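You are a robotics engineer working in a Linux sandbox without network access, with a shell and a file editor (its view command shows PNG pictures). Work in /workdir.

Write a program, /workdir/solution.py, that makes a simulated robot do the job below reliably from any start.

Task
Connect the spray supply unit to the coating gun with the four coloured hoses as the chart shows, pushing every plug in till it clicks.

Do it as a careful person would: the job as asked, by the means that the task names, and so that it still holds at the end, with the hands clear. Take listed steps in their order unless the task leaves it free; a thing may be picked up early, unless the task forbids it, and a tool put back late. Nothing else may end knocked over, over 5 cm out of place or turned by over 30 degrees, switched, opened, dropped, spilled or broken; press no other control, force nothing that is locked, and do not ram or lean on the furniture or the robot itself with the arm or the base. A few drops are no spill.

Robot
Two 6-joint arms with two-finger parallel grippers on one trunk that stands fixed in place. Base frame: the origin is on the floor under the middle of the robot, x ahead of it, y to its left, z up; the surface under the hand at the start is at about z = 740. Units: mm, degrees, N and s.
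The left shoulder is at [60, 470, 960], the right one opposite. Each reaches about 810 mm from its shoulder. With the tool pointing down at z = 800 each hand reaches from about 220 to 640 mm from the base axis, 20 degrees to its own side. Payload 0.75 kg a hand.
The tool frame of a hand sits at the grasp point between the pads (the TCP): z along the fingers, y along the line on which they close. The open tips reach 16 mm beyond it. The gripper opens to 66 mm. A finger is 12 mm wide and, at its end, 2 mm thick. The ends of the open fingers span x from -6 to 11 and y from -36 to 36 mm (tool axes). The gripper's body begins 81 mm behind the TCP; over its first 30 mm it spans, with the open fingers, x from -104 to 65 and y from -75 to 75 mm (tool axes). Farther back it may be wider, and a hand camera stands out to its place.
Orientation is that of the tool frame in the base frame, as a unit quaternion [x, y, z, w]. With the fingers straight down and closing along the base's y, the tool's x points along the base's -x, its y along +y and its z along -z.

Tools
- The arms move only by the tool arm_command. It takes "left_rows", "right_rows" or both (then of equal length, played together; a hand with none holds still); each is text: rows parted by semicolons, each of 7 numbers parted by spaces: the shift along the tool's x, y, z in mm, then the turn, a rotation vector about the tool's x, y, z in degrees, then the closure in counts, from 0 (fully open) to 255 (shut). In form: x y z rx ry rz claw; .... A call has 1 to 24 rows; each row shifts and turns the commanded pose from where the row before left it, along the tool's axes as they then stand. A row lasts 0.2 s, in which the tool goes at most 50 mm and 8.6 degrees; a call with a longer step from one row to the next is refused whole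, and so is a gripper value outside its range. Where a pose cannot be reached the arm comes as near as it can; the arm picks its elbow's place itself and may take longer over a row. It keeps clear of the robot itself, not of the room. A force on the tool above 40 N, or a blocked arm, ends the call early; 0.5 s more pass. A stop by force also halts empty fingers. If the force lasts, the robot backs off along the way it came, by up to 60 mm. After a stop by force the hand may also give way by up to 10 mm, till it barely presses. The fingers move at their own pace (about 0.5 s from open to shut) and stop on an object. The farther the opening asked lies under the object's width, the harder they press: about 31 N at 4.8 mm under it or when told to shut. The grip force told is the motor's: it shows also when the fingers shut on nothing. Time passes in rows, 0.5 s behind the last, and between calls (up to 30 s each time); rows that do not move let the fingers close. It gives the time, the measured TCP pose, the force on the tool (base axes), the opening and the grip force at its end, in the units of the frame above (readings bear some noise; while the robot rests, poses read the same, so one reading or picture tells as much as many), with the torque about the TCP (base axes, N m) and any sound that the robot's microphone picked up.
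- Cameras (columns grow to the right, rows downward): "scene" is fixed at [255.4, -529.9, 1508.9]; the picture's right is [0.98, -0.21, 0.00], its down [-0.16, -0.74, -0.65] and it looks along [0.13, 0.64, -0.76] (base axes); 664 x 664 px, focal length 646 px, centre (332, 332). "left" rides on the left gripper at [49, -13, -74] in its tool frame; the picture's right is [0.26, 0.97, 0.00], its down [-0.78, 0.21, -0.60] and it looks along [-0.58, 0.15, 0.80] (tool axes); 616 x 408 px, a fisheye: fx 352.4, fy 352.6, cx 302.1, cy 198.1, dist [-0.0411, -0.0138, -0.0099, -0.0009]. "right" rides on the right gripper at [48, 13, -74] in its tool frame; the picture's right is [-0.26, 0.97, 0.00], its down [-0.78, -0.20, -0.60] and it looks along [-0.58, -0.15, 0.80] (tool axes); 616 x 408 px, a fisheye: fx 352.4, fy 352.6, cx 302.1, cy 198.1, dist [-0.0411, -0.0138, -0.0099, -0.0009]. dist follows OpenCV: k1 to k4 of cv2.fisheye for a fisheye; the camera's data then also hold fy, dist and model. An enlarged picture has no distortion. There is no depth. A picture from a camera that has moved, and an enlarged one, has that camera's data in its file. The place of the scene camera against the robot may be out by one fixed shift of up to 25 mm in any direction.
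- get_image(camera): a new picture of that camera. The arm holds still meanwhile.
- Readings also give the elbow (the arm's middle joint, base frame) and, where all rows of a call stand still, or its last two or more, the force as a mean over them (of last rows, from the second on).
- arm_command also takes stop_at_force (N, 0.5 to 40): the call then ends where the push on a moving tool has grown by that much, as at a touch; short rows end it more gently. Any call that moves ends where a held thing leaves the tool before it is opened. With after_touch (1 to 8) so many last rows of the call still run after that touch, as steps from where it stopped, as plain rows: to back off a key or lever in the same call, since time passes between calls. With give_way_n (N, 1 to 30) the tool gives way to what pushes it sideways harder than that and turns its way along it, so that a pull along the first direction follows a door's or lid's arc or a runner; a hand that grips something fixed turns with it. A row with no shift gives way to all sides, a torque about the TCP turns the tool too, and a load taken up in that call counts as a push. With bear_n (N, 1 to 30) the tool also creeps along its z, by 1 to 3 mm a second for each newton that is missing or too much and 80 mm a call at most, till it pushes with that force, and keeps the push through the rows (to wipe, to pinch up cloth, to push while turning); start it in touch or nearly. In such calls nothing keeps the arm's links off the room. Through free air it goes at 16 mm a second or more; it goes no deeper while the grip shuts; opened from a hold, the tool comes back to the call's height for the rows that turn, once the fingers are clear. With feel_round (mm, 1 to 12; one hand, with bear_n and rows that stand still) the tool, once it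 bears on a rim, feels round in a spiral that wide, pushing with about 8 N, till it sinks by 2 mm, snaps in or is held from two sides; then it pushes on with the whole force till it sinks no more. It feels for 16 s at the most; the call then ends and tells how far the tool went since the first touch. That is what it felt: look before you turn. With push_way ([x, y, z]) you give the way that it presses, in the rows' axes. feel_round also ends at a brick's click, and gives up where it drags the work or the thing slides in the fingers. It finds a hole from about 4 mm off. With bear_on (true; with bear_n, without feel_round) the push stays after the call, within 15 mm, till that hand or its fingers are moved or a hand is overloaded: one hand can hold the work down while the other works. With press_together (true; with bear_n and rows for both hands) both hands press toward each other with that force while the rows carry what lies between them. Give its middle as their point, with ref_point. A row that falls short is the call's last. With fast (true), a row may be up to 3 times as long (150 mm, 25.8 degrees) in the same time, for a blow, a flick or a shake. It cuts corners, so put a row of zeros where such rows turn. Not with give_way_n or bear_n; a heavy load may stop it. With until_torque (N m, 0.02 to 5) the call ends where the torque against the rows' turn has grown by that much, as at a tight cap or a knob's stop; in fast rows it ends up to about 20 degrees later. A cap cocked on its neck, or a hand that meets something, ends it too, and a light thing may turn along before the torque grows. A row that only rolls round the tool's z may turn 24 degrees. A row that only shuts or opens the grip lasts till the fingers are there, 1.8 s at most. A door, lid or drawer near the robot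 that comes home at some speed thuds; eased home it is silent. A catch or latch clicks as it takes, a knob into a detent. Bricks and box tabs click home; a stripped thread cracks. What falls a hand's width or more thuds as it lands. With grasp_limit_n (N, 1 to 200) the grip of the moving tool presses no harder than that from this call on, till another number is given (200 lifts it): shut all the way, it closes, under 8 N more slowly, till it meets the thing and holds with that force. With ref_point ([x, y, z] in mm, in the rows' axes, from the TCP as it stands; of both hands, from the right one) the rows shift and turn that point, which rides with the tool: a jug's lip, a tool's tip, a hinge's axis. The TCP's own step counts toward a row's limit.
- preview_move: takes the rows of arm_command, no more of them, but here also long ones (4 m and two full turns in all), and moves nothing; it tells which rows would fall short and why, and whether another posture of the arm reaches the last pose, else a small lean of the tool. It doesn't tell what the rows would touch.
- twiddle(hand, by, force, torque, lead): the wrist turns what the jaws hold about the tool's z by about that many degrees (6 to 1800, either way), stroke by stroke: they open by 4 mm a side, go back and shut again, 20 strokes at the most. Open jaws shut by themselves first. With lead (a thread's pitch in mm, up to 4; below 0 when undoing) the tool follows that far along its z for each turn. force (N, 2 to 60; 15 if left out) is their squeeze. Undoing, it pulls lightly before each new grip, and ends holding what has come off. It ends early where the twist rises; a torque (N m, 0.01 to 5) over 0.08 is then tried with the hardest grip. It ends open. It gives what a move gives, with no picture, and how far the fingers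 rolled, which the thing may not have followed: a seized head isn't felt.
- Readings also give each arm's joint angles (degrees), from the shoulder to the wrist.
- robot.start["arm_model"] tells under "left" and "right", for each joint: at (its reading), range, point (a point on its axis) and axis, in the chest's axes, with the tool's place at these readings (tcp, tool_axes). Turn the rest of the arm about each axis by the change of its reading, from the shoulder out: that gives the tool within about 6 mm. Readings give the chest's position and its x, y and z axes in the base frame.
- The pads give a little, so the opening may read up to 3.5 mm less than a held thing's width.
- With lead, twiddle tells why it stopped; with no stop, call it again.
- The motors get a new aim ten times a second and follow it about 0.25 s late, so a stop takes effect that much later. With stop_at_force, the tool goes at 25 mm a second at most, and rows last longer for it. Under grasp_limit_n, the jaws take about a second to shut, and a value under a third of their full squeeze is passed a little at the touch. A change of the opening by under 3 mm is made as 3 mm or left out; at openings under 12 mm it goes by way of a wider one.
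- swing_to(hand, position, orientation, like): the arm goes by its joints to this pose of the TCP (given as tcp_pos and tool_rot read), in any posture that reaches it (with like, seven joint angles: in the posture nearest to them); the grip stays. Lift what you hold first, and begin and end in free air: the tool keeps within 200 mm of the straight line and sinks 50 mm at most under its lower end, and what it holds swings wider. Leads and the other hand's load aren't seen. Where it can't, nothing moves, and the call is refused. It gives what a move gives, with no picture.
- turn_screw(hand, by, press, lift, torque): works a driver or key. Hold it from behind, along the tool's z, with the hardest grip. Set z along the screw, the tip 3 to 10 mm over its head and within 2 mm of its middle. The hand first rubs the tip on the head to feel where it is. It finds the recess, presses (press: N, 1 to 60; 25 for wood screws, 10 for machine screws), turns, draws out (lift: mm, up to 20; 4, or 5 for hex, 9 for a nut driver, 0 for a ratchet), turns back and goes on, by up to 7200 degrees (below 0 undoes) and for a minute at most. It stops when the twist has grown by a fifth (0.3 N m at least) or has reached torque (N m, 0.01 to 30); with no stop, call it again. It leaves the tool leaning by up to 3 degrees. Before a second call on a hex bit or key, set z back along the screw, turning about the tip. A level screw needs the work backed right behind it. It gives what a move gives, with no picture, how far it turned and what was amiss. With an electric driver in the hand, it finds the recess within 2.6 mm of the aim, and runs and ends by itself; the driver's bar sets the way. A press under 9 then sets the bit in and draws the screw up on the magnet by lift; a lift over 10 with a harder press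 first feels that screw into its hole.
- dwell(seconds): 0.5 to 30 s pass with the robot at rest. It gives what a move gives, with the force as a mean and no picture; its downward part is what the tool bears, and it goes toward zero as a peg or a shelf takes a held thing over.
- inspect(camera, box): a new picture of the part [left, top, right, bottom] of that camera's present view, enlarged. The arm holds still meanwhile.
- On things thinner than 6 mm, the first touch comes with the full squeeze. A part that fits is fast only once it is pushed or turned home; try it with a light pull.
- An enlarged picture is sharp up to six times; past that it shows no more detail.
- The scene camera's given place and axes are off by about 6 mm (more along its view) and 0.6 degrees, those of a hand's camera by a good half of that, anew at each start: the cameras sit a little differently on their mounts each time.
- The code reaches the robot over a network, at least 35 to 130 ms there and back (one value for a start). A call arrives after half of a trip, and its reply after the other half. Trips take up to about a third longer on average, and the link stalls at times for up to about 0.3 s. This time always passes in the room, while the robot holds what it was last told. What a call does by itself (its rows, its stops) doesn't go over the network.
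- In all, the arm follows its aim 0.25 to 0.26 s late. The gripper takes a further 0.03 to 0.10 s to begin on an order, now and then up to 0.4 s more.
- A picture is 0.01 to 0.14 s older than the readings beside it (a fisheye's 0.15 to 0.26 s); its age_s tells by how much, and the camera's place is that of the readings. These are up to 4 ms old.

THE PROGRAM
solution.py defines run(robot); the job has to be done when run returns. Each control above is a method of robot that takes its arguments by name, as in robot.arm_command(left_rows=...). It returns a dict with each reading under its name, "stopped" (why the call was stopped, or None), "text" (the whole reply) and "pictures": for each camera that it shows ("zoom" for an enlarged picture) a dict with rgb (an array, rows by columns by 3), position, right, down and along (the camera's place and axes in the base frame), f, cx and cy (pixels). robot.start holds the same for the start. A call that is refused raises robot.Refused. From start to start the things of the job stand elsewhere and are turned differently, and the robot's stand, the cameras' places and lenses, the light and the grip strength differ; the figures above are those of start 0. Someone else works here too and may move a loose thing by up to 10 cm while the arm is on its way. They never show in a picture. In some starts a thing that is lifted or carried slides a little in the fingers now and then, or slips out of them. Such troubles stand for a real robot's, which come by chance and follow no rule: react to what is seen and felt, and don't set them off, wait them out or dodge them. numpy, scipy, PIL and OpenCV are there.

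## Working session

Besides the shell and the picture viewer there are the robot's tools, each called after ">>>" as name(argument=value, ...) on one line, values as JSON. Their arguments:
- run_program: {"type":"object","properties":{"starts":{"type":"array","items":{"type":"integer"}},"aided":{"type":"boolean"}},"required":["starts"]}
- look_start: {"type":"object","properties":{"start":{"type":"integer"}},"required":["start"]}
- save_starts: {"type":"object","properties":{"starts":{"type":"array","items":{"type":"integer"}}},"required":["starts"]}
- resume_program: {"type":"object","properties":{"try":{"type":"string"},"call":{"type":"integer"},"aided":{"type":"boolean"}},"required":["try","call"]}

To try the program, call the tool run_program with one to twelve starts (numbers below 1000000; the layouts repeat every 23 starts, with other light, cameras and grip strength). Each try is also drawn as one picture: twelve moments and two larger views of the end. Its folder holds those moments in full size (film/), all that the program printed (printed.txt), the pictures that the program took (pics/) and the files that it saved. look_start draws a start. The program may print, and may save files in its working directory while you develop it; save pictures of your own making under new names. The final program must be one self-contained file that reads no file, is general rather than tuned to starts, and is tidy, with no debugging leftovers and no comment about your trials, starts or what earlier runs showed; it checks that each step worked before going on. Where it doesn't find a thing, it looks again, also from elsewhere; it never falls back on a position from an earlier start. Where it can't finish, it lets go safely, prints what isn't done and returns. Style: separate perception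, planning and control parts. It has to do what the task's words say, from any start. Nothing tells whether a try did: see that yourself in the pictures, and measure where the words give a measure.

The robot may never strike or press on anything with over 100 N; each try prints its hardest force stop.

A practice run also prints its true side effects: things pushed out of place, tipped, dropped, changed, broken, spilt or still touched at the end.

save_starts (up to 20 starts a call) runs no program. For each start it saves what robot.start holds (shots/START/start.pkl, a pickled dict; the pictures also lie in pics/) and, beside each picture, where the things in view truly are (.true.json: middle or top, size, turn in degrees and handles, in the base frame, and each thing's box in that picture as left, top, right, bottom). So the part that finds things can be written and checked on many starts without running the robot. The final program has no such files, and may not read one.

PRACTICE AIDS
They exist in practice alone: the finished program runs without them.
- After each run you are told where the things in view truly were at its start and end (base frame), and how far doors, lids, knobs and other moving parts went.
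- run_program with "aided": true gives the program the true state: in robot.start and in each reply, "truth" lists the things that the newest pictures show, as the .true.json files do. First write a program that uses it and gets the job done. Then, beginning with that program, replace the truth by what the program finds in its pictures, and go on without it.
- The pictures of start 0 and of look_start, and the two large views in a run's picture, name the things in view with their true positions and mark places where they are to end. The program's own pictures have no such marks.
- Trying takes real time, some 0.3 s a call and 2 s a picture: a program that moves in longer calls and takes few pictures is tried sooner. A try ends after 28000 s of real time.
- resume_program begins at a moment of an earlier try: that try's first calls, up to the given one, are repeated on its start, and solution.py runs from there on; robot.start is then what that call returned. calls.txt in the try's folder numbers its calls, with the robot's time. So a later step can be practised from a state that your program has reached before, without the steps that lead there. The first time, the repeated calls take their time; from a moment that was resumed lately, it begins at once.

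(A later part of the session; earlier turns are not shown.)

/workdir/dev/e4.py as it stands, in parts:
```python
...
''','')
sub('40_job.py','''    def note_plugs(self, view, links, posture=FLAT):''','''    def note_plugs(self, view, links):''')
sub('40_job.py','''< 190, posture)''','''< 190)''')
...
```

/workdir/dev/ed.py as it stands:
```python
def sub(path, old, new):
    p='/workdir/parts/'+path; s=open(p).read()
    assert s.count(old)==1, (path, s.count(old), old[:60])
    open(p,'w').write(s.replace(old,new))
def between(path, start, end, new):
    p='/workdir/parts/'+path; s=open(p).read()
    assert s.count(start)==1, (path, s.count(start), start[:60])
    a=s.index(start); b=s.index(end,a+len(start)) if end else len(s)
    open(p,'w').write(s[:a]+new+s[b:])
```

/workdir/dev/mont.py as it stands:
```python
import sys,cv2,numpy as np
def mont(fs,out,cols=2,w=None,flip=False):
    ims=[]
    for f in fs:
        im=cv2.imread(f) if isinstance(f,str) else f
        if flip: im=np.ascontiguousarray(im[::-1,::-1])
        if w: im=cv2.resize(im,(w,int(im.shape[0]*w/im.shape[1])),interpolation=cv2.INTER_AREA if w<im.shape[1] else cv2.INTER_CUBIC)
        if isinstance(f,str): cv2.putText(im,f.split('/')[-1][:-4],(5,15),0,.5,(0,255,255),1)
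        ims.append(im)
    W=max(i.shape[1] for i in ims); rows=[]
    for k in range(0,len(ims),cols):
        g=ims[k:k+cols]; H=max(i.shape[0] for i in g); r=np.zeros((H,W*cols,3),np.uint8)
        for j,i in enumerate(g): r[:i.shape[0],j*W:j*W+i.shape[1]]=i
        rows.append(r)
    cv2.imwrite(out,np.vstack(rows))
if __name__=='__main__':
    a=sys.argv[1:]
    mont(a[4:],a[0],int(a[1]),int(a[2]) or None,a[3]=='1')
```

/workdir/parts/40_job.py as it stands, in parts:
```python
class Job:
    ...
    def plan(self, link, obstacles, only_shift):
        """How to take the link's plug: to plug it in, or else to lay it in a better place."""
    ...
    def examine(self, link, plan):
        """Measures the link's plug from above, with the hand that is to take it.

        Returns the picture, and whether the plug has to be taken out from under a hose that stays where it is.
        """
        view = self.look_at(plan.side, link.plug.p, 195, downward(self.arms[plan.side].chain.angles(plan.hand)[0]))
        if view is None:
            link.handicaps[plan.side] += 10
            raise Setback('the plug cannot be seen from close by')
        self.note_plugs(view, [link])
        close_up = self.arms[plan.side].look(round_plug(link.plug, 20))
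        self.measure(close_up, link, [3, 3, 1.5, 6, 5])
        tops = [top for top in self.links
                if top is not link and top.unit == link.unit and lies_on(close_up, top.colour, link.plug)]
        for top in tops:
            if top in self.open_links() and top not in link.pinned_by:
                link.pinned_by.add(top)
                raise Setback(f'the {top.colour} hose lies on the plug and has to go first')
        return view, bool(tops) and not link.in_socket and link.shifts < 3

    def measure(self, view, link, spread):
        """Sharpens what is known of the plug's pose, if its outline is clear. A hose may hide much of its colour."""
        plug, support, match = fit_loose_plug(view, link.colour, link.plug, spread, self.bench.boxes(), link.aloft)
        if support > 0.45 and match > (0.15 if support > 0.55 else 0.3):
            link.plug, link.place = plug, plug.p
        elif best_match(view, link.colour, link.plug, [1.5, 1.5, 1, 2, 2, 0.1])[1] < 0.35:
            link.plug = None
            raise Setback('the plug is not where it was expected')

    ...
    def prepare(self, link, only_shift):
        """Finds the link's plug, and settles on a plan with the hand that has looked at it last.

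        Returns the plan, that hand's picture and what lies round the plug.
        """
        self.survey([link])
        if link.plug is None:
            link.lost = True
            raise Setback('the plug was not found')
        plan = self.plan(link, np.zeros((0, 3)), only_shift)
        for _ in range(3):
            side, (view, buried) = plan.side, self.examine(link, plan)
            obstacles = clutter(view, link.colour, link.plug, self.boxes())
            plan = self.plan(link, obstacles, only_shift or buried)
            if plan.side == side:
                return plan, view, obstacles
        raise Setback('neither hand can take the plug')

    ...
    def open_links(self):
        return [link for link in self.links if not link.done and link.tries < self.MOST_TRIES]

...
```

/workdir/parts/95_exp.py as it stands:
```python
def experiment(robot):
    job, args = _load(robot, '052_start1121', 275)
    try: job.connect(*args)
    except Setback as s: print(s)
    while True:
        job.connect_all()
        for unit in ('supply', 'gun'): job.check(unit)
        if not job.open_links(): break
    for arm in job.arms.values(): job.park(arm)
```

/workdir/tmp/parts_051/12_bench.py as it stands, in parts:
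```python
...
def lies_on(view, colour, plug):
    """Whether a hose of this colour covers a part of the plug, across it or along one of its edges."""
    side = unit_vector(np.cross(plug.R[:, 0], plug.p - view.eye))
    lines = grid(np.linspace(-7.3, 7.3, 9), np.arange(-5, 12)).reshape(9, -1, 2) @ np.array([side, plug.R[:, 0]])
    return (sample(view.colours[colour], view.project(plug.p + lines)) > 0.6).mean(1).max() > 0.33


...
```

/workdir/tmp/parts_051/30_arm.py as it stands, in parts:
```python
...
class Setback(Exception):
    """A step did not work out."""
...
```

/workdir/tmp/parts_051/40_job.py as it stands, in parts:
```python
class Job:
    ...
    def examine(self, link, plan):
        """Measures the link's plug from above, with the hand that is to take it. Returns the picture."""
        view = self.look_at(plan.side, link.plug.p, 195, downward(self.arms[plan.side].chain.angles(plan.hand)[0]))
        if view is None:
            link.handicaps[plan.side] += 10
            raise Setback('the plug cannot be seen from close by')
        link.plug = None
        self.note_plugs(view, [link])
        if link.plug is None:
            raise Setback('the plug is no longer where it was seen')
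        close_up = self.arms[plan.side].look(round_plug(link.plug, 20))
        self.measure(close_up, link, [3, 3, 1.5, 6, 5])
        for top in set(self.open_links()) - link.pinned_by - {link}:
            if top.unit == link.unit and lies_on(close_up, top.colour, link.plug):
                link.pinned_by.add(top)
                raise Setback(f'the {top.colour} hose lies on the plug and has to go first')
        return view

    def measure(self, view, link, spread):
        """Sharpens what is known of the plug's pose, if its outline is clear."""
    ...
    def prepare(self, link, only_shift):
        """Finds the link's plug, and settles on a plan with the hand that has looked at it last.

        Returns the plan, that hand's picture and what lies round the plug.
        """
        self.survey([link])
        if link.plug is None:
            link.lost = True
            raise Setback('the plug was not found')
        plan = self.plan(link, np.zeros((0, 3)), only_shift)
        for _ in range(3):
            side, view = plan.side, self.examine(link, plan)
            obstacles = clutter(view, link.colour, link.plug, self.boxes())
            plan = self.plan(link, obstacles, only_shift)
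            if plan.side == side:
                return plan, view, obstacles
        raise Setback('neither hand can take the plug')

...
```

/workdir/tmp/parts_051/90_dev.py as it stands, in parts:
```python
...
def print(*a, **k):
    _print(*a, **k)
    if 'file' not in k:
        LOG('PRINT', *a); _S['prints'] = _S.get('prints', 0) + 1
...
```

```bash
cd /workdir/runs/054_start1121; grep "stand_out\|CONNECT\|PRINT\| push \|heard\|plan \|spot\|grip \|SLIDE\|found" log.txt | cut -c1-150 | grep -v "stand_out \(red\|white\)"; python ../../dev/mont.py ../../tmp/m.png 5 380 0 $(ls v*.jpg | head -20)
```

```text
428.7 #275 CONNECT yellow hose to socket 2 of the supply unit 1 
428.7 #276   plan left Grasp(skew=0, pitch=22, roll=0, along=-3, opening=28) cost 0.0 True 0
433.0 #280   plan left Grasp(skew=0, pitch=0, roll=0, along=0, opening=26) cost 0.0 False 299
437.9 #282   spot (array([393.2, 237.8, 748.5]), np.float64(55.0))
446.2 #287   l grip 0 15.6
455.6 #294   l grip 26 26.0
457.8 #296 CONNECT yellow hose to socket 2 of the supply unit 2 
457.8 #297   plan left Grasp(skew=0, pitch=22, roll=0, along=-3, opening=28) cost 0.0 True 0
460.6 #299   found v299 yellow [378.5 185.9 748.5] head 66 match 0.59 
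460.6 #301   plan left Grasp(skew=0, pitch=0, roll=-15, along=7, opening=26) cost 3.8 False 168
466.8 #303   spot (array([378.2, 245.9, 748.5]), np.float64(65.70785184594193))
478.2 #309   l grip 19.0 19.6
480.7 #311   l grip 0 14.0
487.0 #316   l grip 26 26.0
489.2 #318 CONNECT yellow hose to socket 2 of the supply unit 3 
489.2 #319   plan left Grasp(skew=0, pitch=22, roll=0, along=-3, opening=28) cost 0.0 True 0
492.0 #322 PRINT yellow hose to socket 2 of the supply unit: the plug is not where it was expected
499.8 #326   found v326 yellow [391.3 201.9 748.5] head 59 match 0.90 
499.8 #326 CONNECT yellow hose to socket 2 of the supply unit 4 
499.8 #327   plan left Grasp(skew=0, pitch=22, roll=0, along=-3, opening=22) cost 1.0 True 0
504.7 #331   plan left Grasp(skew=0, pitch=-15, roll=0, along=0, opening=26) cost 0.8 False 201
509.5 #333   spot (array([378.2, 237.7, 748.5]), np.float64(55.30557664242756))
517.8 #338   l grip 0 15.2
526.6 #345     ['heard: pop'] None
527.8 #346   l grip 26 26.0
530.1 #348 CONNECT yellow hose to socket 2 of the supply unit 5 
530.1 #349   plan left Grasp(skew=0, pitch=38, roll=0, along=-3, opening=28) cost 1.1 True 0
532.8 #351   found v351 yellow [384.6 208.8 748.5] head 59 match 0.95 
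532.8 #353   plan left Grasp(skew=0, pitch=22, roll=0, along=-3, opening=28) cost 1.4 True 266
532.8 #353   spot (array([378.2, 268.8, 748.5]), np.float64(59.00522136300171))
532.8 #353   SLIDE [-18. -30.  -0.]
543.8 #358   l grip 0 14.4
553.5 #366   PUSH socket [505.4 168.5 792.6] sup 0.82 vs bench [-2.9 -0.5  2.1] roll -0 grip [-0.9 -0.1  8. ] [-0.4 13.6  0.1]
558.1 #369     ['heard: snap'] stopped in row 3 (left hand): the force on the tool passed its limit at 40 N (the readings are from after the stop); th
558.1 #369   l push 17 off [-0.3 -0.  -0.2] [-0.1 -0.2  0.5] dq [-1.  3. -3. -2. -1.  6.] F [13.9 -9.6  3.1] ['snap'] stopped in row 3 (left hand): th
559.9 #370   l push 12 off [-0.3  0.   0.2] [ 0.2 -0.3  0.2] dq [ 2.  0.  2. -6. -2.  8.] F [ 16.6 -11.2  -8.2] ['snap'] 
561.3 #371   l grip 26 26.0
565.4 #376   stand_out blue inf
565.4 #377   stand_out yellow 1.8
572.3 #382   stand_out blue inf
572.3 #383   stand_out yellow 2.0
579.8 #388   stand_out blue nan
579.8 #389   stand_out yellow 1.3
586.1 #394   stand_out blue inf
586.1 #395   stand_out yellow 1.8
586.1 #397 PRINT blue hose to socket 1 of the supply unit: the plug is no longer home
599.5 #401   stand_out blue 2.5
599.5 #402   stand_out yellow 1.5
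612.0 #407   found v407 blue [454.6 214.9 748.5] head -2 match 0.94 
612.0 #407 CONNECT blue hose to socket 1 of the supply unit 2 
612.0 #408   plan left Grasp(skew=0, pitch=22, roll=0, along=-3, opening=28) cost 0.0 True 0
615.9 #410   found v410 blue [455.5 214.8 748.5] head -2 match 0.95 
615.9 #412   plan left Grasp(skew=0, pitch=22, roll=0, along=-3, opening=28) cost 0.0 True 209
615.9 #412   spot (array([378.2, 274.8, 748.5]), np.float64(55.0))
626.3 #417   l grip 0 14.0
631.5 #424   PUSH socket [505.2 214.7 792. ] sup 0.82 vs bench [-3.  -0.3  1.5] roll -0 grip [-2.  -0.1  9.8] [-0.3 22.8  0.1]
636.6 #427     ['heard: snap'] None
636.6 #427   l push 17 off [-0.4  0.  -0.4] [ 0.  -0.1  0.2] dq [-1.  3. -3. -2.  0.  3.] F [ 9.5 -7.3 -0.8] ['snap'] 
638.4 #428   l push 12 off [-0.3 -0.  -0.3] [0.2 0.4 0.3] dq [ 1.  3. -4.  3.  6. -1.] F [-1.3 -0.5 -0.9] ['snap'] 
639.9 #429   l grip 26 26.0
644.1 #434   stand_out blue 2.2
644.1 #435   stand_out yellow 1.9
656.3 #441   stand_out blue 2.7
656.3 #442   stand_out yellow 1.8
```

View /workdir/tmp/m.png

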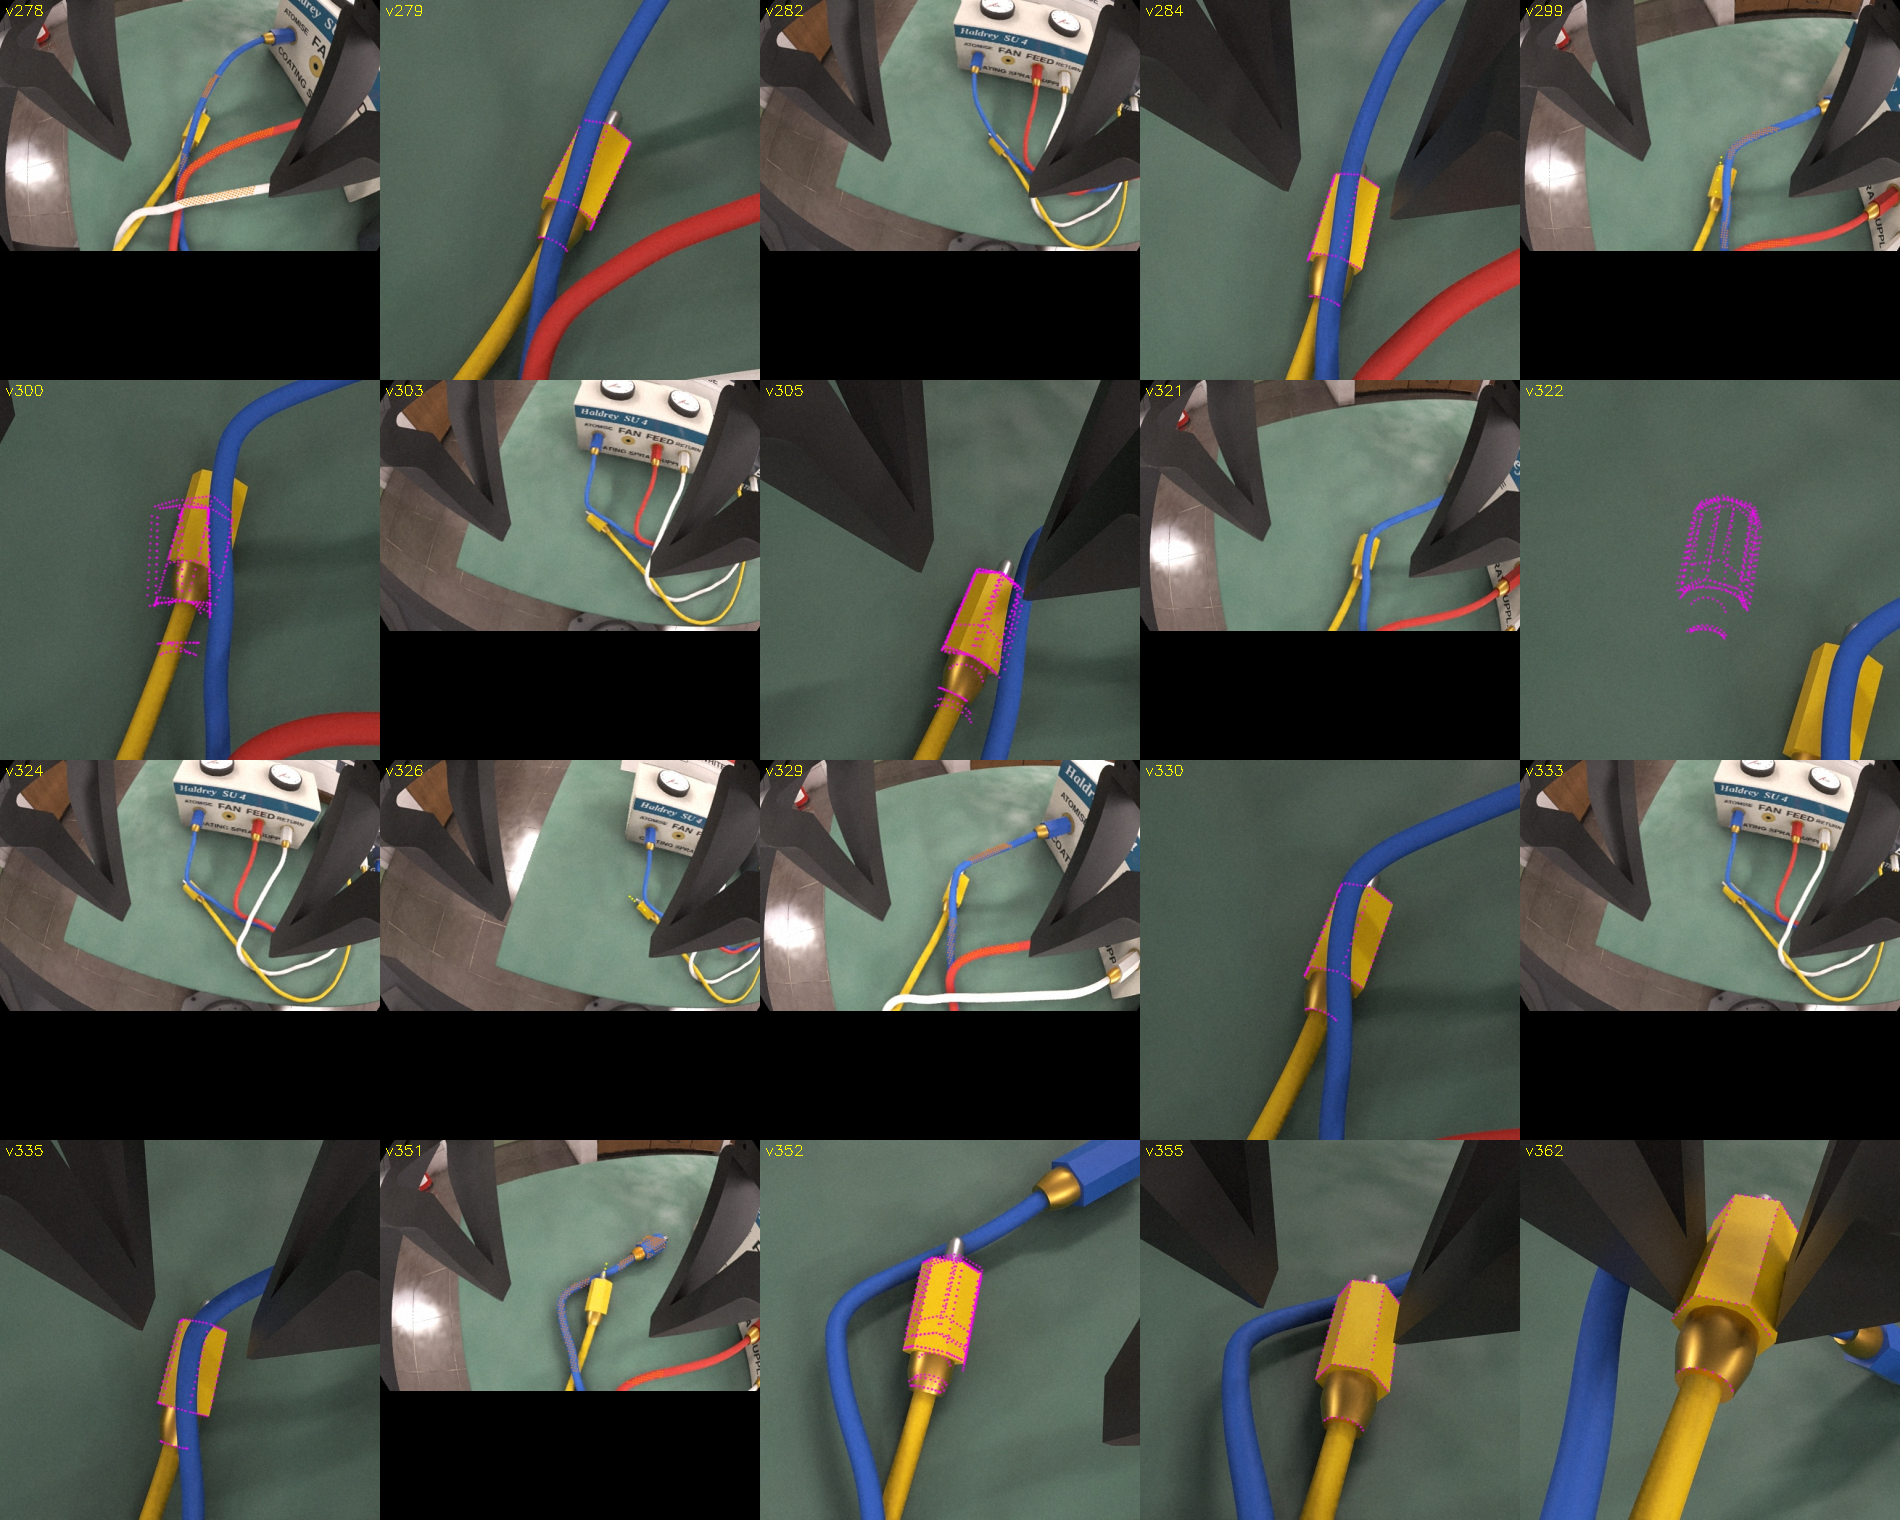

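```bash
cd /workdir/dev; python - <<'E'
from ed import *
sub('40_job.py','''        """Measures the link's plug from above, with the hand that is to take it.

        Returns the picture, and whether the plug has to be taken out from under a hose that stays where it is.
        """''','''        """Measures the link's plug from above, with the hand that is to take it. Returns the picture."""''')
between('40_job.py','''        tops = [top for top in self.links
''','''    def measure(self''','''        for top in set(self.open_links()) - link.pinned_by - {link}:
            if top.unit == link.unit and lies_on(close_up, top.colour, link.plug):
                link.pinned_by.add(top)
                raise Setback(f'the {top.colour} hose lies on the plug and has to go first')
        return view

''')
sub('40_job.py','''            side, (view, buried) = plan.side, self.examine(link, plan)
''','''            side, view = plan.side, self.examine(link, plan)
''')
sub('40_job.py','''            plan = self.plan(link, obstacles, only_shift or buried)
''','''            plan = self.plan(link, obstacles, only_shift)
''')
E
cd ..; rm parts/95_exp.py; dev/mk.sh; diff -r tmp/parts_051 parts; python -c "
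for s in range(1127,1175): print(s, s%23, end='; ')"
```

```text
2091 solution.py
diff -r tmp/parts_051/00_head.py parts/00_head.py
16c16
< from scipy.optimize import least_squares, linear_sum_assignment
---
> from scipy.optimize import least_squares
diff -r tmp/parts_051/10_vision.py parts/10_vision.py
181,182c181,182
<             trials = prior.varied(change + np.vstack([np.zeros(6), 0.01 * np.eye(6)]))
<             misses = ((view.project(trials.place(outline[:, :3])) - targets) * normals).sum(-1) / noise
---
>             nudged = prior.varied(change + np.vstack([np.zeros(6), 0.01 * np.eye(6)]))
>             misses = ((view.project(nudged.place(outline[:, :3])) - targets) * normals).sum(-1) / noise
diff -r tmp/parts_051/20_plan.py parts/20_plan.py
169,170c169,171
< def plug_box(socket):
<     return Box(socket - [SEAT + PLUG_HALF, HEX_RADIUS, HEX_RADIUS], socket + [0, HEX_RADIUS, HEX_RADIUS])
---
> def plug_box(socket, margin=0.0):
>     half = HEX_RADIUS + margin
>     return Box(socket - [SEAT + PLUG_HALF + margin, half, half], socket + [0, half, half])
419a421,426
> def has_to_wait(link):
>     """Whether lifting this end would drag a loose hose. Of two that are wound round each other, the inner is first."""
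>     return any(not (top.done or link in top.under and link.other.done and link.beyond(top.socket) > 0)
>                for top in link.under)
> 
> 
421c428
<     """The link with the least lateness goes next. An end that is lifted from under a loose hose would drag it."""
---
>     """The link with the least lateness goes next."""
424c431
<     cost += 1000 * any(not each.done for each in link.under) + 150 * max(link.tries - link.shifts - 1, 0)
---
>     cost += 1000 * has_to_wait(link) + 150 * max(link.tries - link.shifts - 1, 0)
diff -r tmp/parts_051/40_job.py parts/40_job.py
8c8,9
<     LAST_PUSHES = ((12, (0, 0)), (16, (2, 0)))  # the catch takes a little before the plug is right home
---
>     # The catch takes a little before the plug is right home; these follow while it seems so far short of its seat.
>     LAST_PUSHES = ((12, (0, 0), 0.0), (16, (2, 0), 1.5))
120c121
<         home = [plug_box(link.socket) for link in self.links if link.colour == colour and link.done]
---
>         home = [plug_box(link.socket, 9) for link in self.links if link.colour == colour and link.done]
193d193
<         link.plug = None
195,196d194
<         if link.plug is None:
<             raise Setback('the plug is no longer where it was seen')
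206c204
<         """Sharpens what is known of the plug's pose, if its outline is clear."""
---
>         """Sharpens what is known of the plug's pose, if its outline is clear. A hose may hide much of its colour."""
208c206
<         if support > 0.45 and match > 0.3:
---
>         if support > 0.45 and match > (0.15 if support > 0.55 else 0.3):
348,349c346,347
<         for force, lean in self.LAST_PUSHES:
<             if arm.heard('snap') and short() > 1.5:
---
>         for force, lean, slack in self.LAST_PUSHES:
>             if arm.heard('snap') and short() > slack:
500c498
<         print(f'Given up: {setback}')
---
>         print(f'The job is not done: {setback}')
1127 0; 1128 1; 1129 2; 1130 3; 1131 4; 1132 5; 1133 6; 1134 7; 1135 8; 1136 9; 1137 10; 1138 11; 1139 12; 1140 13; 1141 14; 1142 15; 1143 16; 1144 17; 1145 18; 1146 19; 1147 20; 1148 21; 1149 22; 1150 0; 1151 1; 1152 2; 1153 3; 1154 4; 1155 5; 1156 6; 1157 7; 1158 8; 1159 9; 1160 10; 1161 11; 1162 12; 1163 13; 1164 14; 1165 15; 1166 16; 1167 17; 1168 18; 1169 19; 1170 20; 1171 21; 1172 22; 1173 0; 1174 1; 
```

```bash
cd /workdir; cp -r parts tmp/parts_055; df -h . | tail -1
```

```text
/dev/vda        252G   21G   61G  25% /
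```

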